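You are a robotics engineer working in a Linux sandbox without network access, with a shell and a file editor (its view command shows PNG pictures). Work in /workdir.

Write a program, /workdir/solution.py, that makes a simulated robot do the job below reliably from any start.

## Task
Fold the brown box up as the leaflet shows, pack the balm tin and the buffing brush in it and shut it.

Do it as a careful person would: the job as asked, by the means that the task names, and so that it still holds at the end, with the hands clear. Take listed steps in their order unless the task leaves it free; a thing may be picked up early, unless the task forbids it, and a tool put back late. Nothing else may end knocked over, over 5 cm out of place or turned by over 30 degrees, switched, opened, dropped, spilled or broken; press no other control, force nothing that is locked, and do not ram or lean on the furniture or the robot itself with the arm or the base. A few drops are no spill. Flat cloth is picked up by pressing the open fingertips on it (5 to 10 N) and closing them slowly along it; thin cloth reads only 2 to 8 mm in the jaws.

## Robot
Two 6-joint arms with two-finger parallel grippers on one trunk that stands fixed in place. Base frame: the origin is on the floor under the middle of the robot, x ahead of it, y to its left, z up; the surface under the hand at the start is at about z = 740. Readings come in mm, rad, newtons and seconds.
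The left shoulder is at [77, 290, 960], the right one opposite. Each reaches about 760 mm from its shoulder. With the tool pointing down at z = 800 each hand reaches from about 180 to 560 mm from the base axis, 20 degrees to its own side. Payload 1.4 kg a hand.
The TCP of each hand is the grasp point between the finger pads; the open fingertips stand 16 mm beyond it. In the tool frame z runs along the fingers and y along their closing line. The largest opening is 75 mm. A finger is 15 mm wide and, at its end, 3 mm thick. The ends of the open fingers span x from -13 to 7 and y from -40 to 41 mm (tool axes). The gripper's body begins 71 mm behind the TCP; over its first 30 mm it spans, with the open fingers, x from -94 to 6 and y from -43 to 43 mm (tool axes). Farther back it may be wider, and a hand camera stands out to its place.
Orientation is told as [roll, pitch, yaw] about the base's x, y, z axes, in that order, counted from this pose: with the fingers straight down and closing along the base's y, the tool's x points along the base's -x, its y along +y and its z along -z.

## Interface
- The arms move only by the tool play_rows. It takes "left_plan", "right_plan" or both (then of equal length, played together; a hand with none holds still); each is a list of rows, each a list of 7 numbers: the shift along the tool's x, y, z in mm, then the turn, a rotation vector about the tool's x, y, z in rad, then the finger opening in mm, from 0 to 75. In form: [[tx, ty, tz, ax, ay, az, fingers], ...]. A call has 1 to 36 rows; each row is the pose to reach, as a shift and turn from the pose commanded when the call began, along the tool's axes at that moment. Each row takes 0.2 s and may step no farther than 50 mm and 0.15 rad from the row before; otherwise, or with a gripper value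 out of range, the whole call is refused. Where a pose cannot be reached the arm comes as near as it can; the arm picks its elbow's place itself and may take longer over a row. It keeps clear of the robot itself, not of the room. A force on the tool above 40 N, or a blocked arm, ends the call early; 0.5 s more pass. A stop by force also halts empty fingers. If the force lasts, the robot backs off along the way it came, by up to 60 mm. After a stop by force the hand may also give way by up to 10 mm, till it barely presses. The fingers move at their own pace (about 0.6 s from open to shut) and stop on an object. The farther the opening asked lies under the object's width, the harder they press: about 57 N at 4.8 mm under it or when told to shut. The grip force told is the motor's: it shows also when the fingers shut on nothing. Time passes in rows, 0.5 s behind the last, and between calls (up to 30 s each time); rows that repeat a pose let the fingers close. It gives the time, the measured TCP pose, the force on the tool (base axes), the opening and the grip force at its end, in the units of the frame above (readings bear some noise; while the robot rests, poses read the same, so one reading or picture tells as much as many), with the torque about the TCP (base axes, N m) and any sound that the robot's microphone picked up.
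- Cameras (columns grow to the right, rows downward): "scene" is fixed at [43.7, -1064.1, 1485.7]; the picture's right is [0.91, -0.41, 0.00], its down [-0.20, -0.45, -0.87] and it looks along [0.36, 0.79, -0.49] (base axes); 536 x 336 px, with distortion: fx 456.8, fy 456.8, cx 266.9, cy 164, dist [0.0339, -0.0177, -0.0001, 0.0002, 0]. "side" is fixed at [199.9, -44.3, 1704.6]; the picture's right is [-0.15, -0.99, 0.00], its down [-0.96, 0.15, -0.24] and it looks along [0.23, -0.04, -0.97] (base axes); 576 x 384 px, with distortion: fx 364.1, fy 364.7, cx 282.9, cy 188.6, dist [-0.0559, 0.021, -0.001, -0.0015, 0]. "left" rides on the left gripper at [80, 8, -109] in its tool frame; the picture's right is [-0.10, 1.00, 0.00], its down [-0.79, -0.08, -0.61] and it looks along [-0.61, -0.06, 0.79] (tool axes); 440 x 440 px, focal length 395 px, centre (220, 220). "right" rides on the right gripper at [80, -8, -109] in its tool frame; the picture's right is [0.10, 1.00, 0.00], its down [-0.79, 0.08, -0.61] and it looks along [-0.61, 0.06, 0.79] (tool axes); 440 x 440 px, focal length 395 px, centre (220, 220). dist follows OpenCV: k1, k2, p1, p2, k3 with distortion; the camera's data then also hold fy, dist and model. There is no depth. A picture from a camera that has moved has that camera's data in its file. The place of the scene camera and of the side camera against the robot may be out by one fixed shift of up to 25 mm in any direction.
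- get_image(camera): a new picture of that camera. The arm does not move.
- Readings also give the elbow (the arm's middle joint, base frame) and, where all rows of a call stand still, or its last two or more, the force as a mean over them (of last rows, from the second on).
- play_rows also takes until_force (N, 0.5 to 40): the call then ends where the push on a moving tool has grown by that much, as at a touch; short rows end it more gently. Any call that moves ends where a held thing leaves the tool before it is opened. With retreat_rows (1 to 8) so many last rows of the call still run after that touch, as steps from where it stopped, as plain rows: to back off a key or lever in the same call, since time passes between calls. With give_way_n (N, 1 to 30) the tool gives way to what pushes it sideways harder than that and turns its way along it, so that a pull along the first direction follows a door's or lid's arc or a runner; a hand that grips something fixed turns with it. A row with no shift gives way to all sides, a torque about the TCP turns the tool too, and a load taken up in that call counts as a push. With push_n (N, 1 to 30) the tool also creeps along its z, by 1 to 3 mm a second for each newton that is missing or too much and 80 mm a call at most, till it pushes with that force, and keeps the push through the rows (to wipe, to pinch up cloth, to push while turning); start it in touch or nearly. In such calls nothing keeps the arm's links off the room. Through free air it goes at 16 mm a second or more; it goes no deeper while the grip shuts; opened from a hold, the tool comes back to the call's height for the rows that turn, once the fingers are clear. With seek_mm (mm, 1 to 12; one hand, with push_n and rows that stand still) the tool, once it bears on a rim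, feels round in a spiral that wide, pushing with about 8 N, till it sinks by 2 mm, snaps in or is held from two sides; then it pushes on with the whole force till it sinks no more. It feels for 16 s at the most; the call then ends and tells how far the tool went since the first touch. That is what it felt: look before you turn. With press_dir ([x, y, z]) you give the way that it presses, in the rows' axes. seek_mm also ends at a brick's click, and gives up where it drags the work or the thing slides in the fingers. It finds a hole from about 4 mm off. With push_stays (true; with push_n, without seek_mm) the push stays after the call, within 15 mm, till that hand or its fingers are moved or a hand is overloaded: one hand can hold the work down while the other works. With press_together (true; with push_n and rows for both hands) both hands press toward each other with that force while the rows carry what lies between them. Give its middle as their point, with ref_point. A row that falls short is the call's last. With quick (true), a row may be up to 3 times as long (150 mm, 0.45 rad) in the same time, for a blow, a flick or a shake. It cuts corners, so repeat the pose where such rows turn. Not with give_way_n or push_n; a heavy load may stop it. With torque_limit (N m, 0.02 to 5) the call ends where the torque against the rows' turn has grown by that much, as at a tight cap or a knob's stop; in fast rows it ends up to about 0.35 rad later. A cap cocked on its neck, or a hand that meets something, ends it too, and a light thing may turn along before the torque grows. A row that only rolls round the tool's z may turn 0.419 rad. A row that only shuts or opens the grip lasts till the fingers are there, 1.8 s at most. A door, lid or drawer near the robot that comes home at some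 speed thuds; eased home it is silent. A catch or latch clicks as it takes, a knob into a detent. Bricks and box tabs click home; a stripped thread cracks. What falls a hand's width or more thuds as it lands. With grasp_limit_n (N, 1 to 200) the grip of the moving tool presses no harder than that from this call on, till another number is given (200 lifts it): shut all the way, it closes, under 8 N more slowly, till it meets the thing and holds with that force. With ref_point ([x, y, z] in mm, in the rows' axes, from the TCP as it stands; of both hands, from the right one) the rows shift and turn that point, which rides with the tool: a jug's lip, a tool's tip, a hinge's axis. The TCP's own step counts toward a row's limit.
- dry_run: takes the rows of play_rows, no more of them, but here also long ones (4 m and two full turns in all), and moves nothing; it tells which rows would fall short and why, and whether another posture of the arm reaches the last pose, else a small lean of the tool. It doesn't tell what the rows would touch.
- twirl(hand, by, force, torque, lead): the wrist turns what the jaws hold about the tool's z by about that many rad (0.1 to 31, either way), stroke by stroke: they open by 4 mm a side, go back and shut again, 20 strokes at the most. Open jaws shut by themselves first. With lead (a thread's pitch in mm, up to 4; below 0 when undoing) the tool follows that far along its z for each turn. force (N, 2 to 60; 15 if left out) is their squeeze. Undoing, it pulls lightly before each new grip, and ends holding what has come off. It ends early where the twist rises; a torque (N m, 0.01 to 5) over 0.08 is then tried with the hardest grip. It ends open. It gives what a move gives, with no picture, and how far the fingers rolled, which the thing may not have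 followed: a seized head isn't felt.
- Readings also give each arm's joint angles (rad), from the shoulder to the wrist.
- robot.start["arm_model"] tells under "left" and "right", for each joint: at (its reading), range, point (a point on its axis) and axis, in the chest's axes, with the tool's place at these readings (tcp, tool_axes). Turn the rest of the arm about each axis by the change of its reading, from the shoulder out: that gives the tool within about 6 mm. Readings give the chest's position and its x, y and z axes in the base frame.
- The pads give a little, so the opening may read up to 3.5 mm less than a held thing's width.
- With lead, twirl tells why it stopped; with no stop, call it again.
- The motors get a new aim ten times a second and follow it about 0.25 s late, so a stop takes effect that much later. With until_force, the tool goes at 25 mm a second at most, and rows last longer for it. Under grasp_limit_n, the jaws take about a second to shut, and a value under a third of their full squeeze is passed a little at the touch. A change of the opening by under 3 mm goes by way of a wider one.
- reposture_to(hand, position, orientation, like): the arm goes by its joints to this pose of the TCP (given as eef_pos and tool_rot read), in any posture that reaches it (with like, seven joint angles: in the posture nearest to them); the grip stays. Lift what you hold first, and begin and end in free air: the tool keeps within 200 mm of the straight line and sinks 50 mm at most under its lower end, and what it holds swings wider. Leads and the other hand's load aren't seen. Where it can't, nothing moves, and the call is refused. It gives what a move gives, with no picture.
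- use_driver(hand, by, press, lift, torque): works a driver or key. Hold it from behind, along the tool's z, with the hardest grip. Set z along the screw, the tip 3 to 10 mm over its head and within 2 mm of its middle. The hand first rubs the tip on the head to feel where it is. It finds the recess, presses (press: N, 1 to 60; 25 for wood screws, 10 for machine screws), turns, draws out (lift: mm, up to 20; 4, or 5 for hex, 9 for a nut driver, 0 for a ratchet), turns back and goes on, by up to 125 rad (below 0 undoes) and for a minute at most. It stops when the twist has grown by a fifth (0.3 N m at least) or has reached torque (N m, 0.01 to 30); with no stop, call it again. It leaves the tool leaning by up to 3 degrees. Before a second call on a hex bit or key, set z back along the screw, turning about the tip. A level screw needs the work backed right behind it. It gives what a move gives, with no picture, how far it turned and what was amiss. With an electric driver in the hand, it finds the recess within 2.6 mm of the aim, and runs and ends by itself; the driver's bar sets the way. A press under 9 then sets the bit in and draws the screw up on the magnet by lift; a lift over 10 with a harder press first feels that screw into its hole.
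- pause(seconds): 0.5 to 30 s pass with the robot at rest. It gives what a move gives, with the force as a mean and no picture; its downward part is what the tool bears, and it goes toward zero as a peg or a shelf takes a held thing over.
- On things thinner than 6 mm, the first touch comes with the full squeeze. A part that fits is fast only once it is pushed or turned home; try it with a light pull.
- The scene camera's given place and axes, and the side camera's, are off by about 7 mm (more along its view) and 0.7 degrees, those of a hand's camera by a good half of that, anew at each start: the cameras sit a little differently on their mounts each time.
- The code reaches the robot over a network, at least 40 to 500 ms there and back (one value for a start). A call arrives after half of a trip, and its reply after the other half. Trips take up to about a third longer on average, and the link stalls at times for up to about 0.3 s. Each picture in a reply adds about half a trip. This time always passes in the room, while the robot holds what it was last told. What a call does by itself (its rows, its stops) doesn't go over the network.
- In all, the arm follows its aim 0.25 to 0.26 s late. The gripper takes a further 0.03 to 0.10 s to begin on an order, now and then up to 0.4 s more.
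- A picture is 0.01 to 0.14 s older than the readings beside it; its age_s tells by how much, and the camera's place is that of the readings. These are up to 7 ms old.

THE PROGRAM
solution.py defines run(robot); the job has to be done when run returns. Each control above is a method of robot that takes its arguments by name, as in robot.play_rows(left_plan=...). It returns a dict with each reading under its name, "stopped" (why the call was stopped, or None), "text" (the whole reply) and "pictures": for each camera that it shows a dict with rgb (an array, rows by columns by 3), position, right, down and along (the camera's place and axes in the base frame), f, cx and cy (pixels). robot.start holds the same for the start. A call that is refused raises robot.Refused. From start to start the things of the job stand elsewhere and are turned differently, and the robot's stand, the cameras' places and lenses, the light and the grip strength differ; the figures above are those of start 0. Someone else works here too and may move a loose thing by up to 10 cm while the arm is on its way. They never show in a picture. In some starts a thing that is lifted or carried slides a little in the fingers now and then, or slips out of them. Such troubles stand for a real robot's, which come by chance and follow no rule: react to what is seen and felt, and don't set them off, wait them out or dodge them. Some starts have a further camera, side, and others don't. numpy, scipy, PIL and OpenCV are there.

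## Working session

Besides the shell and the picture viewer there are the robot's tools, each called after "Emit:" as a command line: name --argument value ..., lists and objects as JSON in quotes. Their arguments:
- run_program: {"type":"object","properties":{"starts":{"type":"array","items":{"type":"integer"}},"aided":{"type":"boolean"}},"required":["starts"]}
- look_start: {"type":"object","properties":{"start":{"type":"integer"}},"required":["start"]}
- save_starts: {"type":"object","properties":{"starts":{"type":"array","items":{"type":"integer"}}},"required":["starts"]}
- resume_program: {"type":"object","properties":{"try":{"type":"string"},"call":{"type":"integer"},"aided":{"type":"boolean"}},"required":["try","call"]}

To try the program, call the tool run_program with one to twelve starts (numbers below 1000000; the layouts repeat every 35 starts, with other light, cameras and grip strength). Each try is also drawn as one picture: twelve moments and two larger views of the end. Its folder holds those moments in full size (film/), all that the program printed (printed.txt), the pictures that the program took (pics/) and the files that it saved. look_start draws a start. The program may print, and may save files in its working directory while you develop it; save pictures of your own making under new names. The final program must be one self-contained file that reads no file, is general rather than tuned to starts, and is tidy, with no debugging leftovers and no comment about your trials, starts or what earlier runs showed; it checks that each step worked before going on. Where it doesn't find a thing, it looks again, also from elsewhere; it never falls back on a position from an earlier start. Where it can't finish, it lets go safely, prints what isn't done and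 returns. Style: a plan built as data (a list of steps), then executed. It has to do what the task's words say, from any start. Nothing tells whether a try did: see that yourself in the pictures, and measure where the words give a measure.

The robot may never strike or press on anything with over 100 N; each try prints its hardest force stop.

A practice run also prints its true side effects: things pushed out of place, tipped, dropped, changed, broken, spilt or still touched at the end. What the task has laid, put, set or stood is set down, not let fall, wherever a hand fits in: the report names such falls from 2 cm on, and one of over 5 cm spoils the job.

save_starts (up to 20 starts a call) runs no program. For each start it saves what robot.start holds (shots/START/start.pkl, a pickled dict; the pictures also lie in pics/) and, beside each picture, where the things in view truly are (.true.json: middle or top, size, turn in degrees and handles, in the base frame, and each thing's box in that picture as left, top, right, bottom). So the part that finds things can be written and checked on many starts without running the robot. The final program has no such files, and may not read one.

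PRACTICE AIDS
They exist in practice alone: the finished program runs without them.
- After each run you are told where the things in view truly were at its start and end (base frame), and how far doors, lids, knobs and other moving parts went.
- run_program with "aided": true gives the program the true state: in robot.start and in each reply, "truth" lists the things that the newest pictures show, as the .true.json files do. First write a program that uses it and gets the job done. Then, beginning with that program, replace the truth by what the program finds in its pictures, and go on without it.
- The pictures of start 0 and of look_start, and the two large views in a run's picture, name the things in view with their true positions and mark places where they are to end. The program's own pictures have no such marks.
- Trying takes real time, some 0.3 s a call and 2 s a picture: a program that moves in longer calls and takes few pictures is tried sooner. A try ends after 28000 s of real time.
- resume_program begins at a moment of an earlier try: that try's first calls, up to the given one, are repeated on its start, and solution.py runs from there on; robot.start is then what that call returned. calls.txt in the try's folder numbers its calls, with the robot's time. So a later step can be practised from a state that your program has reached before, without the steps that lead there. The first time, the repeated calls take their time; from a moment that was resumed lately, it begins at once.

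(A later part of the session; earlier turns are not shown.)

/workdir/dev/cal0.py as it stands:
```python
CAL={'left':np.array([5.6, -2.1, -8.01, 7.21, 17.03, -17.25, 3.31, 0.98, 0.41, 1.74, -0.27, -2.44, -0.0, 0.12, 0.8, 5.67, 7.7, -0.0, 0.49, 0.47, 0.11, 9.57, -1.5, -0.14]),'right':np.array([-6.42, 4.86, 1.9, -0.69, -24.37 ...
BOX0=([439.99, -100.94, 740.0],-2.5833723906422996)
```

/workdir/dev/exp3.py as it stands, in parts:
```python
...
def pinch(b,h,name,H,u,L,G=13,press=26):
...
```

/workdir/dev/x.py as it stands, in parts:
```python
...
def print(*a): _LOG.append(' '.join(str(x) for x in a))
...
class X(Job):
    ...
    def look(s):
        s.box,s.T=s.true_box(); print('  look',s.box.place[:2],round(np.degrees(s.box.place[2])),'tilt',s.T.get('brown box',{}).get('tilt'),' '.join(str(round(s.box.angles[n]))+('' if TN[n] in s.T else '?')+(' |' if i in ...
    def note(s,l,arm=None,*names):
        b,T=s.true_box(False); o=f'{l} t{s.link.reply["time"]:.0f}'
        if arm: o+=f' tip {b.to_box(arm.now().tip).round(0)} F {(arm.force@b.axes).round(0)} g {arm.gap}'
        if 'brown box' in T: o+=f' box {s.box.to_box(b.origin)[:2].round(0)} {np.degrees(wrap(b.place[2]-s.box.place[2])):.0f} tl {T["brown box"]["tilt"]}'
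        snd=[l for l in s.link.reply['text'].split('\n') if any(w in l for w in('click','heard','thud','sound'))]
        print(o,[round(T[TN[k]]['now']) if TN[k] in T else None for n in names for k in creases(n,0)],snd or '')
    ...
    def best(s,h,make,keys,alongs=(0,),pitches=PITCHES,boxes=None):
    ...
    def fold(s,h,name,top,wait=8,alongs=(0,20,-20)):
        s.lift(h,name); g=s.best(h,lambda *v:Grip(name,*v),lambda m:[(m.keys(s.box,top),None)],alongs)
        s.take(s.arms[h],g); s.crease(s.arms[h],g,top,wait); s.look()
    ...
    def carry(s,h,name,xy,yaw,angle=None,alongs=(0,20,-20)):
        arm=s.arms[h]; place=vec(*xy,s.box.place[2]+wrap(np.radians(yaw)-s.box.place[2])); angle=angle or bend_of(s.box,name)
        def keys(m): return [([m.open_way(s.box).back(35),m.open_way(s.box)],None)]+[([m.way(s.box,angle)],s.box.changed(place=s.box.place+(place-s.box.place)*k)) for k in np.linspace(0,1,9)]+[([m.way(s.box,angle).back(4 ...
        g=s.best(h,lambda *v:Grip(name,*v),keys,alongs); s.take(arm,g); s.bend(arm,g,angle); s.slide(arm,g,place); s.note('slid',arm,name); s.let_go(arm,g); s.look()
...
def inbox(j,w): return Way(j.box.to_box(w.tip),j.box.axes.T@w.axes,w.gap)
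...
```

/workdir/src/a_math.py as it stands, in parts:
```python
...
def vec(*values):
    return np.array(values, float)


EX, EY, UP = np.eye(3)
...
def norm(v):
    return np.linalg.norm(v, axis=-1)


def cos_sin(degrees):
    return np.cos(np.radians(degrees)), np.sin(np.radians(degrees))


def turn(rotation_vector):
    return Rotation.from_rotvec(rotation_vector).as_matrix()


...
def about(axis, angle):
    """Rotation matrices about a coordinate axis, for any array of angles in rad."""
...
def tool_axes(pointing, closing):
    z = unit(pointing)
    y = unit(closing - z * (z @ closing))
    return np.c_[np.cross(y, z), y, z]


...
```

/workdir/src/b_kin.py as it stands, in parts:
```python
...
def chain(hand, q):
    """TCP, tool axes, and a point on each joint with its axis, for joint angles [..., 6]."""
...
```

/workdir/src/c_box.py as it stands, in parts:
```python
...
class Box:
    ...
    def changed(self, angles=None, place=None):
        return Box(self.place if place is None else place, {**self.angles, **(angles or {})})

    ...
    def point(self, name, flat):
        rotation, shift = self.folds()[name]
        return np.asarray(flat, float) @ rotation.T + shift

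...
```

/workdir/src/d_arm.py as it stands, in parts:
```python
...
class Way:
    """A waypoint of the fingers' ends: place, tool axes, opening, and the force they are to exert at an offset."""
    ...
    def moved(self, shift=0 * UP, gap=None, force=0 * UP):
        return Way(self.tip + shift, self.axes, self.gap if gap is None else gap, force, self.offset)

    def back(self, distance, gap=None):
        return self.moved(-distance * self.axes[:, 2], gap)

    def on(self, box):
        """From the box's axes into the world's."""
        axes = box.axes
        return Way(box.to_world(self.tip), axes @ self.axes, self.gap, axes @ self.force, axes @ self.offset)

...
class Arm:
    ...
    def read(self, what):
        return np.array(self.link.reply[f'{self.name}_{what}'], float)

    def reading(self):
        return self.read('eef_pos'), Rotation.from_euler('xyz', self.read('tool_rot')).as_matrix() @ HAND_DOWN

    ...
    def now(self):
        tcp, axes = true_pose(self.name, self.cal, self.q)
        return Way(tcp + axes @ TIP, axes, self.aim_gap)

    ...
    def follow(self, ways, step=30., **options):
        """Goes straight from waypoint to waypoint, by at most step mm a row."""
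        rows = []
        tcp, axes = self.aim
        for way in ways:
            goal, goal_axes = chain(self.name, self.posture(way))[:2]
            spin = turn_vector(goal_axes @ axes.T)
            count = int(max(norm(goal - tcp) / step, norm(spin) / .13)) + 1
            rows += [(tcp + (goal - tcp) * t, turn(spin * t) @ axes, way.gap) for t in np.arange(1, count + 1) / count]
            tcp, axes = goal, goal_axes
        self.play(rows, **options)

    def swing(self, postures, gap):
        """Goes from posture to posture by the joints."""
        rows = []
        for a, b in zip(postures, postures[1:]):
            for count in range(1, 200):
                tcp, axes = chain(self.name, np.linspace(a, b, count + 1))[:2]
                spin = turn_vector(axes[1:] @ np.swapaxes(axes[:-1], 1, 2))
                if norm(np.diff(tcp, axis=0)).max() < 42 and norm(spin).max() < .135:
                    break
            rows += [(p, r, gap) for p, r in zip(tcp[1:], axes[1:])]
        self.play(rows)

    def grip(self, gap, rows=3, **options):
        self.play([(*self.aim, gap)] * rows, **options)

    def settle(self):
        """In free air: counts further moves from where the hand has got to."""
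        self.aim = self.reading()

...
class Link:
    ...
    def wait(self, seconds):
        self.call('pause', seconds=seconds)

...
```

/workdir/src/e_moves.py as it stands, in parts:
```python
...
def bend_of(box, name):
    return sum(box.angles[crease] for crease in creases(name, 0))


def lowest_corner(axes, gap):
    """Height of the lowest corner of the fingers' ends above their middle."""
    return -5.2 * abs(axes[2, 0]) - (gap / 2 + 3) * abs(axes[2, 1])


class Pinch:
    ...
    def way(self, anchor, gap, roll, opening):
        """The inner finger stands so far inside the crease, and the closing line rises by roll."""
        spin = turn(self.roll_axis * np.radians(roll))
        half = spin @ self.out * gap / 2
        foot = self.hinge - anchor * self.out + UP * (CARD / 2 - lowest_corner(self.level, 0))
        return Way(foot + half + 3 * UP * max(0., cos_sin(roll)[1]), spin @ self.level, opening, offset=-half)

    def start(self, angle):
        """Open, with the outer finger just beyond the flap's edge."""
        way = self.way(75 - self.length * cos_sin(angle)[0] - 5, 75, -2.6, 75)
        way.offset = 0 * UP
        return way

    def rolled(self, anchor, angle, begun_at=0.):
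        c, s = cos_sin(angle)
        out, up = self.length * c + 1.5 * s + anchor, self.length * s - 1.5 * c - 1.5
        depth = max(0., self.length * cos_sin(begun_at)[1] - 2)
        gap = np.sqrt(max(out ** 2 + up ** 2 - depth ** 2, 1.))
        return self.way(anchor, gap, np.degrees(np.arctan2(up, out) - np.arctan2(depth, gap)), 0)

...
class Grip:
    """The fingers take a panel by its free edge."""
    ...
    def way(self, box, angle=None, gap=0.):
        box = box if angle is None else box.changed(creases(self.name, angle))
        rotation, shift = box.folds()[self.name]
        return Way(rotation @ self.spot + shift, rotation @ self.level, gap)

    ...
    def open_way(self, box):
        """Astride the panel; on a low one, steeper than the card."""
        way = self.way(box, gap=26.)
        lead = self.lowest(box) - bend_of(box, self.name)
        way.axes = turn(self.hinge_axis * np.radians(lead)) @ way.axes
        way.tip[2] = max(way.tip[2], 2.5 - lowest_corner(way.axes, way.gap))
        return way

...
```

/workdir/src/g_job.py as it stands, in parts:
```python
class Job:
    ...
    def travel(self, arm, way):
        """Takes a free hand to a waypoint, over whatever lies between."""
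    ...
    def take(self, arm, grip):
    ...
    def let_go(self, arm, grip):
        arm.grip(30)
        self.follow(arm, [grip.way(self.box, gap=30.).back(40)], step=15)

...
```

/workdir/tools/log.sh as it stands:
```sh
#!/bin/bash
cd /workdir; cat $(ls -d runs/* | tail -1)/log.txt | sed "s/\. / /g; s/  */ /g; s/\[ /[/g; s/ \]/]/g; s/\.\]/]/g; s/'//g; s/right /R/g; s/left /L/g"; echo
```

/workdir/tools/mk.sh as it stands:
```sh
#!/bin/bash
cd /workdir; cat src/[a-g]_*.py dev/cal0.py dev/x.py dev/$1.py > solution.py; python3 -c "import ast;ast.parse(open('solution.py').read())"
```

Emit:
resume_program --try "046_start0" --call 241 --aided true

```text
start 0: the program ran to its end; ended at 440 s after 26 calls; force stops 1, the hardest at 40 N; side effects: kit box lid is still touched; picture: runs/047_start0/film.png
truly, at the start (base frame, mm): brown box middle [440.0, -101.0, 741.0], turned -148.0 degrees; balm tin middle [366.0, 123.0, 752.0], turned 37.0 degrees; brown box inside top [441.0, -103.0, 743.0], turned -148.0 degrees; buffing brush middle [637.0, 54.0, 754.0], turned 19.0 degrees; brown box right side middle [344.0, -161.0, 741.0], turned to 0.0 degrees (shut 90.0, open 0.0); brown box right front ear middle [294.0, -81.0, 741.0], turned to -0.0 degrees (shut 90.0, open 0.0); brown box inner wall middle [364.0, 19.0, 741.0], turned to 0.0 degrees (shut 90.0, open 0.0); brown box wall top middle [377.0, -1.0, 741.0], turned to -0.0 degrees (shut 90.0, open 0.0); brown box right back ear middle [394.0, -240.0, 741.0], turned to 0.0 degrees (shut 90.0, open 0.0); brown box front wall middle [391.0, -22.0, 741.0], turned to -0.0 degrees (shut 90.0, open 0.0); brown box left front ear middle [485.0, 39.0, 741.0], turned to -0.0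 degrees (shut 90.0, open 0.0); brown box back wall middle [490.0, -180.0, 741.0], turned to -0.0 degrees (shut 90.0, open 0.0); brown box right lid wing middle [450.0, -312.0, 741.0], turned to 0.0 degrees (shut 90.0, open 0.0); brown box lid middle [536.0, -255.0, 741.0], turned to 0.0 degrees (shut 90.0, open 0.0); brown box left side middle [536.0, -41.0, 741.0], turned to 0.0 degrees (shut 90.0, open 0.0); brown box left back ear middle [585.0, -120.0, 741.0], turned to 0.0 degrees (shut 90.0, open 0.0)
truly, at the end (base frame, mm): brown box middle [555.0, -289.0, 742.0], turned 89.0 degrees; balm tin middle [366.0, 123.0, 752.0], turned 37.0 degrees; brown box inside top [553.0, -289.0, 743.0], turned 89.0 degrees; buffing brush middle [637.0, 54.0, 754.0], turned 19.0 degrees; brown box right lid wing middle [373.0, -181.0, 742.0], turned to 0.6 degrees (shut 90.0, open 0.0); brown box lid middle [374.0, -285.0, 741.0], turned to 0.0 degrees (shut 90.0, open 0.0); brown box lid flap middle [290.0, -283.0, 742.0], turned to 0.1 degrees (shut 90.0, open 0.0); brown box right back ear middle [482.0, -218.0, 763.0], turned to 74.1 degrees (shut 90.0, open 0.0); brown box back wall middle [462.0, -287.0, 742.0], turned to -0.1 degrees (shut 90.0, open 0.0); brown box left lid wing middle [369.0, -388.0, 742.0], turned to 0.2 degrees (shut 90.0, open 0.0); brown box right side middle [557.0, -197.0, 763.0], turned to 88.8 degrees (shut 90.0, open 0.0); brown box left back ear middle [475.0, -356.0, 763.0], turned to 65.4 degrees (shut 90.0, open 0.0); brown box left side middle [553.0, -380.0, 763.0], turned to 89.5 degrees (shut 90.0, open 0.0); brown box inner wall middle [620.0, -290.0, 764.0], turned to 98.1 degrees (shut 90.0, open 0.0); brown box wall top middle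 [623.0, -290.0, 785.0], turned to 80.8 degrees (shut 90.0, open 0.0); brown box front wall middle [627.0, -290.0, 763.0], turned to 89.4 degrees (shut 90.0, open 0.0)
truly, parts that move: brown box right side turns from 90 (shut) to 0 (open) degrees: 0 at the start, 0 to 88.8 on the way, 88.8 at the end; brown box right front ear turns from 90 (shut) to 0 (open) degrees: -0 at the start, -0 to -0 on the way, -0 at the end; brown box inner wall turns from 90 (shut) to 0 (open) degrees: 0 at the start, 0 to 110.9 on the way, 98.1 at the end; brown box wall top turns from 90 (shut) to 0 (open) degrees: -0 at the start, -0 to 82.7 on the way, 80.8 at the end; brown box right back ear turns from 90 (shut) to 0 (open) degrees: 0 at the start, 0 to 74.2 on the way, 74.1 at the end; brown box front wall turns from 90 (shut) to 0 (open) degrees: -0 at the start, -0 to 90.4 on the way, 89.4 at the end; brown box left front ear turns from 90 (shut) to 0 (open) degrees: -0 at the start, -0 to 89.8 on the way, 89.5 at the end; brown box back wall turns from 90 (shut) to 0 (open) degrees: -0 at the start, -1 to 1.4 on the way, -0.1 at the end
ERR
```

```bash
cd /workdir; tools/log.sh
```

```text
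 look [438 -225] -6 tilt 0 89 89 | 0? 90 74 65 | 89 81 98 | 0 0 | 0 0 0
best R[0.09 -10 1 0]
taken t421 tip [-92 0 32] F [0 -0 2] g 1.9 box [2 -2] -1 tl 0 [89] 
slid t427 tip [-94 2 36] F [1 7 1] g 1.9 box [0 -10] -2 tl 2 [90] 
 look [555 -291] 89 tilt 0 89 90 | 0? 90 74 65 | 89 81 98 | 0 0 | 0 0 0
best R[0.1 0 1 0]
Trouble(the Rarm stopped: stopped in row 1 (Rhand): the force on the tool passed its limit at 40 N (the readings are from after the stop); the commanded pose is now the measured one) [(run, 787), (main, 816), (fold, 775), (lift, 773), (pinch_up, 682), (grip, 451), (play, 423)] []
```

```bash
cd /workdir; tail -14 runs/047_start0/calls.txt | tr '\n' ';'; python3 - <<'E'
s=open('dev/x.py').read()
s+='''def pinch2(j,arm,name,pinch,N=24,P=13):
    begun_at=bend_of(j.box,name); start=pinch.start(begun_at)
    j.travel(arm,start.moved(35*UP).on(j.box)); j.follow(arm,[start.moved(14*UP),start.moved(5*UP)],step=10); arm.settle()
    j.follow(arm,[start.moved(UP),start.moved(force=-UP*10)]); j.note('touch',arm,name)
    def push(): return dict(push_n=N,press_dir=list(arm.aim[1].T@-UP))
    arm.grip(75,8,**push()); j.note('pushed',arm,name); print(j.link.reply['text'][:0],arm.aim[0]-arm.reading()[0],[l for l in j.link.reply['text'].split('\\n') if ':' not in l or 'push' in l])
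    arm.grip(0,2,grasp_limit_n=P,**push()); j.note('closed',arm,name)
    c,s=cos_sin(begun_at); anchor=arm.gap-pinch.length*c-1.5*s
    w0=pinch.way(anchor,arm.gap,-2.6,0); slack=start.tip-w0.tip
    ways=[pinch.rolled(anchor,a,begun_at).moved(slack,force=-10*UP-2*pinch.out) for a in np.arange(begun_at+2.5,pinch.top+1,2.5)]
    j.follow(arm,ways,**push()); j.note('rolled',arm,name)
    j.link.wait(2); j.note('held',arm,name)
    arm.settle(); clear=inbox(j,arm.now()).moved(10*UP+4*pinch.out,75.)
    j.follow(arm,[clear]*2,grasp_limit_n=200); j.follow(arm,[clear.moved(30*UP)]); arm.settle()
'''
open('dev/x.py','w').write(s)
E
cat > dev/e39.py <<'E'
def main(j,L,R):
    j.look(); X.pinch_up=pinch2
    j.fold('right','right wing',115,3); j.fold('right','left wing',115,3)
    j.carry('right','left side',(420,-60),175,90)
    j.fold('right','flap',147,10)
E
tools/mk.sh e39
```

```text
254 422.0 s play_rows;255 427.0 s play_rows;256 428.9 s play_rows;257 430.2 s play_rows;258 430.4 s get_image;259 430.7 s get_image;260 431.0 s get_image;261 431.3 s get_image;262 432.5 s pause;263 434.9 s play_rows;264 436.4 s play_rows;265 438.1 s play_rows;266 439.0 s play_rows;267 440.1 s play_rows;
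```

Emit:
resume_program --try "047_start0" --call 262 --aided true

```text
start 0: the program ran to its end; ended at 550 s after 75 calls; force stops 0; side effects: none; picture: runs/048_start0/film.png
truly, at the start (base frame, mm): brown box middle [440.0, -101.0, 741.0], turned -148.0 degrees; balm tin middle [366.0, 123.0, 752.0], turned 37.0 degrees; brown box inside top [441.0, -103.0, 743.0], turned -148.0 degrees; buffing brush middle [637.0, 54.0, 754.0], turned 19.0 degrees; brown box right side middle [344.0, -161.0, 741.0], turned to 0.0 degrees (shut 90.0, open 0.0); brown box right front ear middle [294.0, -81.0, 741.0], turned to -0.0 degrees (shut 90.0, open 0.0); brown box inner wall middle [364.0, 19.0, 741.0], turned to 0.0 degrees (shut 90.0, open 0.0); brown box wall top middle [377.0, -1.0, 741.0], turned to -0.0 degrees (shut 90.0, open 0.0); brown box right back ear middle [394.0, -240.0, 741.0], turned to 0.0 degrees (shut 90.0, open 0.0); brown box front wall middle [391.0, -22.0, 741.0], turned to -0.0 degrees (shut 90.0, open 0.0); brown box left front ear middle [485.0, 39.0, 741.0], turned to -0.0 degrees (shut 90.0, open 0.0); brown box back wall middle [490.0, -180.0, 741.0], turned to -0.0 degrees (shut 90.0, open 0.0); brown box right lid wing middle [450.0, -312.0, 741.0], turned to 0.0 degrees (shut 90.0, open 0.0); brown box lid middle [536.0, -255.0, 741.0], turned to 0.0 degrees (shut 90.0, open 0.0); brown box left side middle [536.0, -41.0, 741.0], turned to 0.0 degrees (shut 90.0, open 0.0); brown box left back ear middle [585.0, -120.0, 741.0], turned to 0.0 degrees (shut 90.0, open 0.0)
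truly, at the end (base frame, mm): brown box middle [435.0, -59.0, 742.0], turned 173.0 degrees; balm tin middle [366.0, 123.0, 752.0], turned 37.0 degrees; brown box inside top [435.0, -61.0, 743.0], turned 173.0 degrees; buffing brush middle [637.0, 54.0, 754.0], turned 19.0 degrees; brown box left side middle [525.0, -70.0, 763.0], turned to 91.8 degrees (shut 90.0, open 0.0); brown box left back ear middle [494.0, -145.0, 762.0], turned to 65.6 degrees (shut 90.0, open 0.0); brown box left front ear middle [507.0, 1.0, 762.0], turned to 89.6 degrees (shut 90.0, open 0.0); brown box wall top middle [444.0, 9.0, 785.0], turned to 80.8 degrees (shut 90.0, open 0.0); brown box inner wall middle [443.0, 5.0, 764.0], turned to 98.1 degrees (shut 90.0, open 0.0); brown box front wall middle [444.0, 12.0, 763.0], turned to 89.4 degrees (shut 90.0, open 0.0); brown box back wall middle [424.0, -151.0, 742.0], turned to -0.1 degrees (shut 90.0, open 0.0); brown box right back ear middle [358.0, -125.0, 764.0], turned to 74.0 degrees (shut 90.0, open 0.0); brown box right side middle [344.0, -47.0, 763.0], turned to 88.7 degrees (shut 90.0, open 0.0); brown box left lid wing middle [506.0, -253.0, 756.0], turned to 64.3 degrees (shut 90.0, open 0.0); brown box lid middle [413.0, -239.0, 742.0], turned to -0.0 degrees (shut 90.0, open 0.0); brown box right lid wing middle [319.0, -230.0, 756.0], turned to 65.0 degrees (shut 90.0, open 0.0)
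truly, parts that move: brown box right side turns from 90 (shut) to 0 (open) degrees: 0 at the start, 0 to 88.8 on the way, 88.7 at the end; brown box right front ear turns from 90 (shut) to 0 (open) degrees: -0 at the start, -0 to -0 on the way, -0 at the end; brown box inner wall turns from 90 (shut) to 0 (open) degrees: 0 at the start, 0 to 98.1 on the way, 98.1 at the end; brown box wall top turns from 90 (shut) to 0 (open) degrees: -0 at the start, -0 to 80.8 on the way, 80.8 at the end; brown box right back ear turns from 90 (shut) to 0 (open) degrees: 0 at the start, 0 to 74.1 on the way, 74 at the end; brown box front wall turns from 90 (shut) to 0 (open) degrees: -0 at the start, -0 to 89.4 on the way, 89.4 at the end; brown box left front ear turns from 90 (shut) to 0 (open) degrees: -0 at the start, -0 to 89.6 on the way, 89.6 at the end; brown box back wall turns from 90 (shut) to 0 (open) degrees: -0 at the start, -0.2 to 0.6 on the way, -0.1 at the end
ERR
```

```bash
cd /workdir; tools/log.sh | cut -c1-260
```

```text
 look [555 -292] 89 tilt 0 89 90 | 0? 90 74 66 | 89 81 98 | 0 0 | 0 0 0
best R[0.1 0 1 0]
touch t440 tip [91 194 1] F [-4 1 20] g 74.7 box [0 0] 0 tl 0 [0] 
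pushed t442 tip [91 195 0] F [-4 0 24] g 74.7 box [0 0] 0 tl 0 [0] 
 [-0.21 -0.99 -4.03] []
closed t448 tip [87 197 0] F [-0 -2 24] g 66.8 box [2 0] -1 tl 0 [1] 
rolled t452 tip [80 198 12] F [-2 -1 26] g 59.1 box [2 0] -1 tl 0 [47] 
held t455 tip [82 198 12] F [-2 -2 26] g 57.8 box [2 0] -1 tl 0 [47] 
 look [555 -291] 89 tilt 0 89 90 | 0? 90? 74 66 | 89 81 98 | 0 0 | 22 0 0
best R[0.08 20 -1 0]
taken t467 tip [106 197 15] F [-1 2 -1] g 1.9 box [-1 -2] 0 tl 0 [32] 
top t474 tip [78 198 23] F [-3 0 11] g 1.9 box [-4 -7] -1 tl 0 [115] 
 look [566 -282] 91 tilt 0 89 90 | 0? 90? 74 66 | 89 81 98 | 0 0 | 65 1 1
best R[0.1 0 -1 0]
touch t488 tip [-89 198 2] F [1 -1 17] g 74.7 box [0 0] 0 tl 0 [1] 
pushed t491 tip [-89 199 0] F [1 -2 24] g 74.7 box [0 0] 0 tl 0 [1] 
 [4.12 -0.31 -4.05] []
closed t497 tip [-87 198 0] F [-0 -0 23] g 68.9 box [-2 0] 0 tl 0 [1] 
rolled t501 tip [-82 199 12] F [-0 -1 28] g 62.2 box [-2 0] 0 tl 0 [46] 
held t504 tip [-82 199 12] F [1 -1 28] g 62.2 box [-2 0] 0 tl 0 [46] 
 look [567 -283] 91 tilt 0 89 90 | 0? 90? 74 66 | 89 81 98 | 0 0 | 65 22 1
best R[0.09 -10 1 0]
taken t516 tip [-109 194 15] F [-5 -3 0] g 2.0 box [1 -1] -1 tl 0 [32] 
top t523 tip [-79 195 24] F [3 -0 10] g 1.9 box [7 -0] 1 tl 0 [114] 
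 look [572 -290] 89 tilt 0 89 90 | 0? 90? 74 66 | 89? 81? 98 | 0 0 | 65 64 1
best R[0.09 -10 1 0]
taken t538 tip [-91 -0 30] F [-2 -9 5] g 2.0 box [-2 -2] 0 tl 0 [90] 
slid t544 tip [-89 -3 29] F [5 5 4] g 2.0 box [-15 -2] -2 tl 0 [92] 
 look [435 -59] 173 tilt 0 89 92 | 0? 90 74 66 | 89 81 98 | 0 0 | 65 64 1
best R[0.1 0 -1 0]
Trouble(play_rows was refused: row 1 steps farther than a row can; nothing moved) [(run, 787), (main, 830), (fold, 775), (lift, 773), (pinch2, 814), (travel, 665), (swing, 448), (play, 417), (call, 477)] []
```

```bash
cd /workdir; tail -3 runs/048_start0/calls.txt | tr '\n' ';'; python3 - <<'E'
s=open('src/d_arm.py').read()
s=s.replace("norm(np.diff(tcp, axis=0)).max() < 42 and norm(spin).max() < .135","norm(np.diff(tcp, axis=0)).max() < 42 and norm(spin).max() < .135")
s=s.replace('''        rows = []
        for a, b in zip(postures, postures[1:]):''','''        rows = [(*chain(self.name, postures[0])[:2], gap)]
        for a, b in zip(postures, postures[1:]):''')
open('src/d_arm.py','w').write(s)
s=open('dev/x.py').read()
s+='''X.pinch_up=pinch2
NL=('back wall','lid','right wing','left wing','flap','right back ear','left back ear')
def shoehorn(j,h):
    def mk(p,f,a):
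        axes=turn(EX*np.radians(15))@about(2,np.radians(p))@tool_axes(-UP,EX); 
        if axes[1,0]<0: axes=axes@about(2,np.pi)
        return Way(vec(a,-65,47-lowest_corner(axes,0)),axes,0.)
    w=j.best(h,mk,lambda m:[([m,m.back(40)],None)]); arm=j.arms[h]
    j.travel(arm,w.moved(30*UP).on(j.box)); j.follow(arm,[w.moved(14*UP),w.moved(5*UP)],step=10); arm.settle()
    j.follow(arm,[w,w.moved(force=-10*UP)]); arm.grip(0,8,push_n=18,press_dir=list(arm.aim[1].T@-UP)); j.note('horn',arm,*NL); return w
def lid_ways(box,p,f,a):
    level=turn(EY*np.radians(p))@tool_axes(-UP,f*EY); W=[]
    b0,l0=box.angles['back wall'],box.angles['lid']
    for back,lid,d,tilt in((b0,l0,150,50),(b0,l0,122,50),(25,15,120,50),(45,20,118,45),(70,22,115,25),(88,25,112,10),(90,40,110,0),(90,55,105,0),(90,65,100,0),(90,72,100,0),(90,78,100,0),(90,83,100,0),(90,90,100,0)):
        axes=turn(-EX*np.radians(tilt))@level; touch=box.changed({'back wall':back,'lid':lid}).point('lid',(a,114.6+d,0))
        tip=touch+2*EY-UP*lowest_corner(axes,0)
        if back==b0: tip[2]=max(tip[2]-12,2.5-lowest_corner(axes,0))
        W.append(Way(tip,axes,0))
    return W
'''
open('dev/x.py','w').write(s)
E
cat > dev/e40.py <<'E'
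def main(j,L,R):
    j.look()
    j.fold('right','flap',147,10)
    shoehorn(j,'left'); j.look()
    def keys(m): return [m.open_way(j.box).back(35),m.open_way(j.box)]+[m.way(j.box.changed({'back wall':b,'lid':b*.6})) for b in(10,20,32)]
    g=j.best('right',lambda *v:Grip('flap',*v),lambda m:[(keys(m),None)]); j.take(R,g)
    for b in(10,20,32):
        j.follow(R,[g.way(j.box.changed({'back wall':b,'lid':b*.6}))],step=8); j.note(f'b{b}',R,*NL)
    j.link.wait(2); j.box=j.box.changed({'back wall':12,'lid':3}); j.follow(R,[g.way(j.box)],step=8); j.let_go(R,g); j.look()
    W=j.best('right',lambda *v:lid_ways(j.box,*v),lambda m:[(m,None)])
    j.travel(R,W[0].moved(40*UP).on(j.box)); j.follow(R,[W[0].moved(6*UP)],step=10); R.settle()
    for k,w in enumerate(W[:-1]):
        j.follow(R,[w],step=12); j.note(f'w{k} {w.tip[1:].round()}',R,*NL)
    L.settle(); j.follow(L,[inbox(j,L.now()).moved(vec(0,-6,12)),inbox(j,L.now()).moved(vec(0,-50,40))]); j.note('L off',R,*NL)
    j.follow(R,[W[-1],W[-1].moved(force=-10*UP)],step=5); j.note('down',R,*NL); j.link.wait(3)
    j.follow(R,[W[-1].moved(40*UP)],step=8); j.note('off',R,*NL); j.link.wait(10); j.look(); j.link.wait(30); j.look()
E
tools/mk.sh e40
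```

```text
334 548.0 s get_image;335 548.2 s get_image;336 549.5 s pause;
```

```bash
cd /workdir; ls; ls src dev tools; wc -l src/*.py dev/x.py dev/e40.py; cat tools/mk.sh tools/log.sh
```

```text
dev
pics
runs
shots
solution.py
src
start0
tools
v
dev:
all.py
cal0.py
cam.py
e1.py
e10.py
e11.py
e12.py
e13.py
e14.py
e15.py
e16.py
e17.py
e18.py
e19.py
e2.py
e20.py
e21.py
e22.py
e23.py
e24.py
e25.py
e26.py
e27.py
e28.py
e29.py
e3.py
e30.py
e31.py
e32.py
e33.py
e34.py
e35.py
e36.py
e37.py
e38.py
e39.py
e4.py
e40.py
e5.py
e6.py
e7.py
e8.py
e9.py
exp.py
exp2.py
exp3.py
fit0.py
kin.py
layouts.pkl
lib0.py
model.py
tip.py
x.py

src:
a_math.py
b_kin.py
c_box.py
d_arm.py
e_moves.py
f_room.py
g_job.py

tools:
log.sh
mk.sh
mont.py
   80 src/a_math.py
  143 src/b_kin.py
  119 src/c_box.py
  144 src/d_arm.py
  134 src/e_moves.py
    5 src/f_room.py
   96 src/g_job.py
  121 dev/x.py
   16 dev/e40.py
  858 total
#!/bin/bash
cd /workdir; cat src/[a-g]_*.py dev/cal0.py dev/x.py dev/$1.py > solution.py; python3 -c "import ast;ast.parse(open('solution.py').read())"
#!/bin/bash
cd /workdir; cat $(ls -d runs/* | tail -1)/log.txt | sed "s/\. / /g; s/  */ /g; s/\[ /[/g; s/ \]/]/g; s/\.\]/]/g; s/'//g; s/right /R/g; s/left /L/g"; echo
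```

```bash
cd /workdir; cat src/a_math.py src/b_kin.py src/c_box.py
```

```text
import copy
import itertools
import re

import cv2
import numpy as np
from scipy import ndimage
from scipy.optimize import least_squares
from scipy.sparse import csr_matrix
from scipy.sparse.csgraph import dijkstra
from scipy.spatial.transform import Rotation

# ---------------------------------------------------------------- geometry


def vec(*values):
    return np.array(values, float)


EX, EY, UP = np.eye(3)
HAND_DOWN = np.diag([-1., 1., -1.])


def unit(v):
    return v / np.linalg.norm(v, axis=-1, keepdims=True)


def norm(v):
    return np.linalg.norm(v, axis=-1)


def cos_sin(degrees):
    return np.cos(np.radians(degrees)), np.sin(np.radians(degrees))


def turn(rotation_vector):
    return Rotation.from_rotvec(rotation_vector).as_matrix()


def turn_vector(matrix):
    return Rotation.from_matrix(matrix).as_rotvec()


def about(axis, angle):
    """Rotation matrices about a coordinate axis, for any array of angles in rad."""
    i, j = (axis + 1) % 3, (axis + 2) % 3
    matrix = np.zeros(np.shape(angle) + (3, 3))
    matrix[..., axis, axis] = 1
    matrix[..., i, i] = matrix[..., j, j] = np.cos(angle)
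    matrix[..., j, i] = np.sin(angle)
    matrix[..., i, j] = -matrix[..., j, i]
    return matrix


def apply(matrix, v):
    return np.einsum('...ij,...j->...i', matrix, v)


def wrap(angle):
    return (angle + np.pi) % (2 * np.pi) - np.pi


def tool_axes(pointing, closing):
    z = unit(pointing)
    y = unit(closing - z * (z @ closing))
    return np.c_[np.cross(y, z), y, z]


def to_segment(points, a, b):
    """Distance of points [..., n, 3] from the segments a-b [..., 3]."""
    d = (b - a)[..., None, :]
    w = points - a[..., None, :]
    t = np.clip((w * d).sum(-1) / (d * d).sum(-1), 0, 1)
    return norm(w - t[..., None] * d)


class Trouble(Exception):
    """A step that did not go as planned."""


# ---------------------------------------------------------------- the arms' shape

SIDE = {'left': 1., 'right': -1.}
Q_LOW = vec(-2.583, -1.535, 0.45, -1.535, 0.035, -2.059)
Q_HIGH = vec(3.019, 2.059, 3.054, 1.535, 3.106, 2.059)
FLANGE_TO_TOOL = np.array([[0, 0, 1.], [0, 1, 0], [-1, 0, 0]])
WRIST_TO_TCP = vec(166.3, 0, -44)
UPPER_ARM, FOREARM, WRIST = vec(0, 0, 264), vec(245, 0, 60), vec(74, 0, 0)
TIP = vec(1, 0, 16)                              # between the fingers' ends, in tool axes
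STIFFNESS = vec(300, 330, 220, 28, 17, 10)       # N m / rad, as the motors read it
FLEX = vec(0, .5, 1, 5, 5, 0) / 1000             # rad / N m, which the motors don't read
SLAB_FRONT, SLAB_TOP = 170., 886.                # the plate that the arms stand on


def shoulder(hand):
    return vec(60, 300 * SIDE[hand], 960)


def chain(hand, q):
    """TCP, tool axes, and a point on each joint with its axis, for joint angles [..., 6]."""
    s = SIDE[hand]
    r1 = about(2, -s * q[..., 0])
    r2 = r1 @ about(1, q[..., 1])
    r3 = r2 @ about(1, q[..., 2] - np.pi / 2)
    r4 = r3 @ about(1, q[..., 3])
    r5 = r4 @ about(2, s * (q[..., 4] - np.pi / 2))
    r6 = r5 @ about(0, -s * q[..., 5])
    p2 = shoulder(hand) + 20 * r1[..., 0]
    p3 = p2 + r2 @ UPPER_ARM
    p4 = p3 + r3 @ FOREARM
    p5 = p4 + r4 @ WRIST
    points = np.stack([shoulder(hand) + 0 * p2, p2, p3, p4, p5, p5], -2)
    axes = np.stack([-s * r1[..., 2], r1[..., 1], r1[..., 1], r1[..., 1], s * r4[..., 2], -s * r5[..., 0]], -2)
    return p5 + r6 @ WRIST_TO_TCP, r6 @ FLANGE_TO_TOOL, points, axes


def elbow_angles(out, up):
    """Joints 2 and 3 that bring joint 4 so far out and up; NaN beyond the reach."""
    l1, l2 = norm(UPPER_ARM), norm(FOREARM)
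    c = (out ** 2 + up ** 2 - l1 ** 2 - l2 ** 2) / (2 * l1 * l2)
    bend = np.arccos(np.where(np.abs(c) <= 1, c, np.nan))
    return (np.arctan2(out, up) - np.arctan2(l2 * np.sin(bend), l1 + l2 * c),
            bend + np.arctan2(FOREARM[2], FOREARM[0]))


def solve(hand, tcp, axes):
    """Joint angles for TCP poses [..., 3], [..., 3, 3]."""
    s = SIDE[hand]
    flange = axes @ FLANGE_TO_TOOL.T
    w = tcp - flange @ WRIST_TO_TCP - shoulder(hand)
    heading = np.arctan2(w[..., 1], w[..., 0])
    m = about(2, -heading) @ flange
    swing = np.arcsin(np.clip(m[..., 1, 0], -1, 1))
    dip = np.arctan2(-m[..., 2, 0], m[..., 0, 0])
    roll = np.arctan2(-m[..., 1, 2], m[..., 1, 1])
    q2, q3 = elbow_angles(np.hypot(w[..., 0], w[..., 1]) - 20 - WRIST[0] * np.cos(dip),
                          w[..., 2] + WRIST[0] * np.sin(dip))
    return np.stack([-s * heading, q2, q3, dip - q2 - q3 + np.pi / 2, np.pi / 2 + s * swing, -s * roll], -1)


def solve_tip(hand, tip, axes):
    return solve(hand, tip - axes @ TIP, axes)


def joint_room(q):
    """The least distance of any joint from its ends, in rad."""
    return np.nan_to_num(np.minimum(q - Q_LOW, Q_HIGH - q).min(-1), nan=-9.)


def raised(q, up, out):
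    """The posture with the wrist carried up and out, and its own joints unchanged."""
    p = about(1, q[1]) @ (UPPER_ARM + about(1, q[2] - np.pi / 2) @ FOREARM)
    return np.r_[q[0], elbow_angles(p[0] + out, p[2] + up), q[3:]]


def gravity_torque(hand, q):
    tcp, axes, points, joint_axes = chain(hand, q)
    links = [(1.5, points[1:3].mean(0)), (1., points[2:4].mean(0)), (.45, points[3:5].mean(0)),
             (.4, points[4]), (.8, tcp + axes @ vec(-35, 0, -95))]
    torque = np.zeros(6)
    for last, (mass, centre) in enumerate(links, 2):
        torque[:last] += (joint_axes * np.cross(centre - points, -9.81e-3 * mass * UP)).sum(1)[:last]
    return torque


def tool_balls(hand, gap):
    """Balls (x, y, z, radius) in tool axes that fill the hand; the fingers' ends come last."""
    y = 8 * SIDE[hand]
    rods = [((-44, 0, -170), (-44, 0, -95), 30, 4), ((85, y, -116), (85, y, -116), 22, 1),
            ((20, y, -118), (50, y, -118), 8, 2)]
    for x0, x1, out, z, radius, count in ((-88, -6, 30 - gap / 2, -72, 17, 4), (-92, -6, 14, -56, 14, 4),
                                          (-52, -3, 8, -32, 9, 4), (-22, 0, 3, -10, 6, 3), (1, 1, 1, 11, 4, 1)):
        for s in (-1, 1):
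            rods.append(((x0, s * (gap / 2 + out), z), (x1, s * (gap / 2 + out), z), radius, count))
    return np.vstack([np.c_[np.linspace(a, b, count), np.full(count, radius)] for a, b, radius, count in rods])


def arm_balls(hand, q, gap=75.):
    """Centres [..., n, 3] and radii of balls that fill forearm, wrist and hand, and the joints' points."""
    tcp, axes, points, joint_axes = chain(hand, q)
    elbow, j4, j5 = (points[..., k, :] for k in (2, 3, 4))
    motor = SIDE[hand] * joint_axes[..., 4, :]
    arm = [elbow + (j4 - elbow) * t for t in np.linspace(.1, 1, 6)]
    arm += [(j4 + j5) / 2, j5, j5 + 50 * motor, j5 + 75 * motor]
    tool = tool_balls(hand, gap)
    centres = np.concatenate([np.stack(arm, -2), tcp[..., None, :] + tool[:, :3] @ np.swapaxes(axes, -1, -2)], -2)
    return centres, np.r_[[35] * 8, 38, 38, tool[:, 3]], points


def body_room(centres, radii, points):
    """Clearance in mm between an arm's hand and the robot's own plate, base and upper arm."""
    slab = np.hypot(np.maximum(centres[..., 0] - SLAB_FRONT, 0), np.maximum(centres[..., 2] - SLAB_TOP, 0)) - radii
    base, hand, size = points[..., 0, :], centres[..., 6:, :], radii[6:]
    return np.minimum.reduce([slab.min(-1),
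                              (to_segment(hand, base - 160 * UP, base) - size).min(-1) - 76,
                              (to_segment(hand, points[..., 1, :], points[..., 2, :]) - size).min(-1) - 56])


def mutual_room(a, a_radii, b, b_radii):
    """Clearance in mm between two sets of balls."""
    squared = (a * a).sum(-1)[..., None] + (b * b).sum(-1)[..., None, :] - 2 * a @ np.swapaxes(b, -1, -2)
    return (np.sqrt(np.maximum(squared, 0)) - a_radii[:, None] - b_radii).min((-1, -2))


# A calibration holds: joint offsets (mrad), the camera's shift (mm) and turn (mrad) on the hand,
# the joints' sag under gravity (mrad / N m), and the shift (mm) and turn (mrad) of the arm's foot.
CAL_MEAN = np.r_[[0] * 12, 0, .5, 1, 5, 5, 0, [0] * 6]
CAL_SPREAD = np.r_[[25] * 6, [4] * 3, [6] * 3, .1, .7, 2, 4, 4, .1, [1.5] * 3, [4] * 3]


def true_pose(hand, cal, q):
    """Where the TCP truly is when the motors read q."""
    tcp, axes = chain(hand, q + (cal[:6] + cal[12:18] * gravity_torque(hand, q)) / 1000)[:2]
    lean = turn(cal[21:24] / 1000)
    return shoulder(hand) + lean @ (tcp - shoulder(hand)) + cal[18:21], lean @ axes


def camera_mount(hand, cal):
    s = SIDE[hand]
    axes = tool_axes(vec(-.6091, -.0596 * s, .7908), vec(-.787, -.0771 * s, -.612))
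    return vec(80, 8 * s, -109.5) + cal[6:9], turn(cal[9:12] / 1000) @ axes


# ---------------------------------------------------------------- the box

TABLE = 740.
CARD = 3.


class Panel:
    """A panel of the flat blank. In the box's axes x runs across and y towards the lid."""

    def __init__(self, parent, hinge, outward, outline):
        self.parent = parent
        self.hinge = vec(*hinge, CARD / 2)
        self.outward = vec(*outward, 0)
        self.along = np.cross(self.outward, UP)
        self.outline = np.c_[outline, np.full(len(outline), CARD / 2)]
        x, y = self.outline[:, :2].T
        if x @ np.roll(y, -1) < y @ np.roll(x, -1):
            self.outline = self.outline[::-1]
        self.length = ((self.outline - self.hinge) @ self.outward).max()


def symmetric(*half):
    return list(half) + [(-x, y) for x, y in half[::-1]]


def blank_panels():
    panels = {
        'base': Panel(None, (0, 0), (0, 1), symmetric((91.5, -71.5), (91.5, 71.5))),
        'front wall': Panel('base', (0, -71.5), (0, -1), symmetric((92.5, -71.5), (93.3, -114.5))),
        'wall top': Panel('front wall', (0, -114.5), (0, -1), symmetric((88.6, -114.5), (88.8, -121.3))),
        'inner wall': Panel('wall top', (0, -121.3), (0, -1), symmetric((88.8, -121.3), (86.1, -162.8))),
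        'back wall': Panel('base', (0, 71.5), (0, 1), symmetric((91.8, 71.5), (91.9, 114.6))),
        'lid': Panel('back wall', (0, 114.6), (0, 1), symmetric((87, 114.6), (87, 247.5))),
        'flap': Panel('lid', (0, 247.5), (0, 1), symmetric((83.3, 247.5), (70.9, 284.1)))}
    for name, s in (('right', 1), ('left', -1)):
        def mirrored(*outline):
            return [(s * x, y) for x, y in outline]
        side = name + ' side'
        panels[side] = Panel('base', (91.5 * s, 0), (s, 0), mirrored((91.5, -68), (135, -68), (135, 68), (91.5, 68)))
        panels[name + ' front ear'] = Panel(side, (114 * s, -68), (0, -1), mirrored(
            (94.8, -68), (94.8, -124.5), (122.8, -124.5), (133, -103.9), (132.8, -68)))
        panels[name + ' back ear'] = Panel(side, (114 * s, 68), (0, 1), mirrored(
            (94.8, 68), (94.8, 119.5), (123.1, 119.5), (133.1, 99), (132.9, 68)))
        panels[name + ' wing'] = Panel('lid', (87 * s, 194), (s, 0), mirrored(
            (87, 120.1), (99.7, 125.5), (111.1, 138.6), (122.6, 159.7), (122.6, 229), (87, 242.5)))
        panels[name + ' tab'] = Panel('inner wall', (50 * s, -162.8), (0, -1), mirrored(
            (33, -162.8), (34, -165.8), (66, -165.8), (67, -162.8)))
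    return panels


PANELS = blank_panels()


def inside(outline, points, slack=0.):
    """Which points lie within a convex outline that runs anticlockwise."""
    a = outline[:, :2]
    d = unit(np.roll(a, -1, 0) - a)
    w = points[..., None, :2] - a
    return (d[:, 0] * w[..., 1] - d[:, 1] * w[..., 0] > -slack).all(-1)


def panel_points(panel, spacing):
    """Points spread over a panel and along its rim."""
    low, high = panel.outline.min(0), panel.outline.max(0)
    grid = np.array(list(itertools.product(np.arange(low[0], high[0], spacing),
                                           np.arange(low[1], high[1], spacing), [CARD / 2])))
    rim = [np.linspace(a, b, int(norm(b - a) / spacing) + 1, endpoint=False)
           for a, b in zip(panel.outline, np.roll(panel.outline, -1, 0))]
    return np.vstack(rim + [grid[inside(panel.outline, grid, -spacing / 3)]])


PANEL_POINTS = {name: panel_points(panel, 12.) for name, panel in PANELS.items()}


class Box:
    """The box's place on the table (x, y, yaw) and the angle of each crease in degrees."""

    def __init__(self, place, angles=None):
        self.place = np.array(place, float)
        self.angles = {name: 0. for name in PANELS}
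        self.angles.update(angles or {})

    def changed(self, angles=None, place=None):
        return Box(self.place if place is None else place, {**self.angles, **(angles or {})})

    @property
    def origin(self):
        return vec(*self.place[:2], TABLE)

    @property
    def axes(self):
        return about(2, self.place[2])

    def to_world(self, points):
        return points @ self.axes.T + self.origin

    def to_box(self, points):
        return (points - self.origin) @ self.axes

    def folds(self):
        """For each panel the rotation and shift that take it from the flat blank to where it is now."""
        folds = {None: (np.eye(3), np.zeros(3))}
        for name, panel in PANELS.items():
            rotation, shift = folds[panel.parent]
            own = turn(panel.along * np.radians(self.angles[name])) if self.angles[name] else np.eye(3)
            folds[name] = rotation @ own, shift + rotation @ (panel.hinge - own @ panel.hinge)
        return folds

    def point(self, name, flat):
        rotation, shift = self.folds()[name]
        return np.asarray(flat, float) @ rotation.T + shift

    def cloud(self, without=()):
        """Points all over the card, in the box's axes."""
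        folds = self.folds()
        return np.vstack([points @ folds[name][0].T + folds[name][1]
                          for name, points in PANEL_POINTS.items() if name not in without])
```

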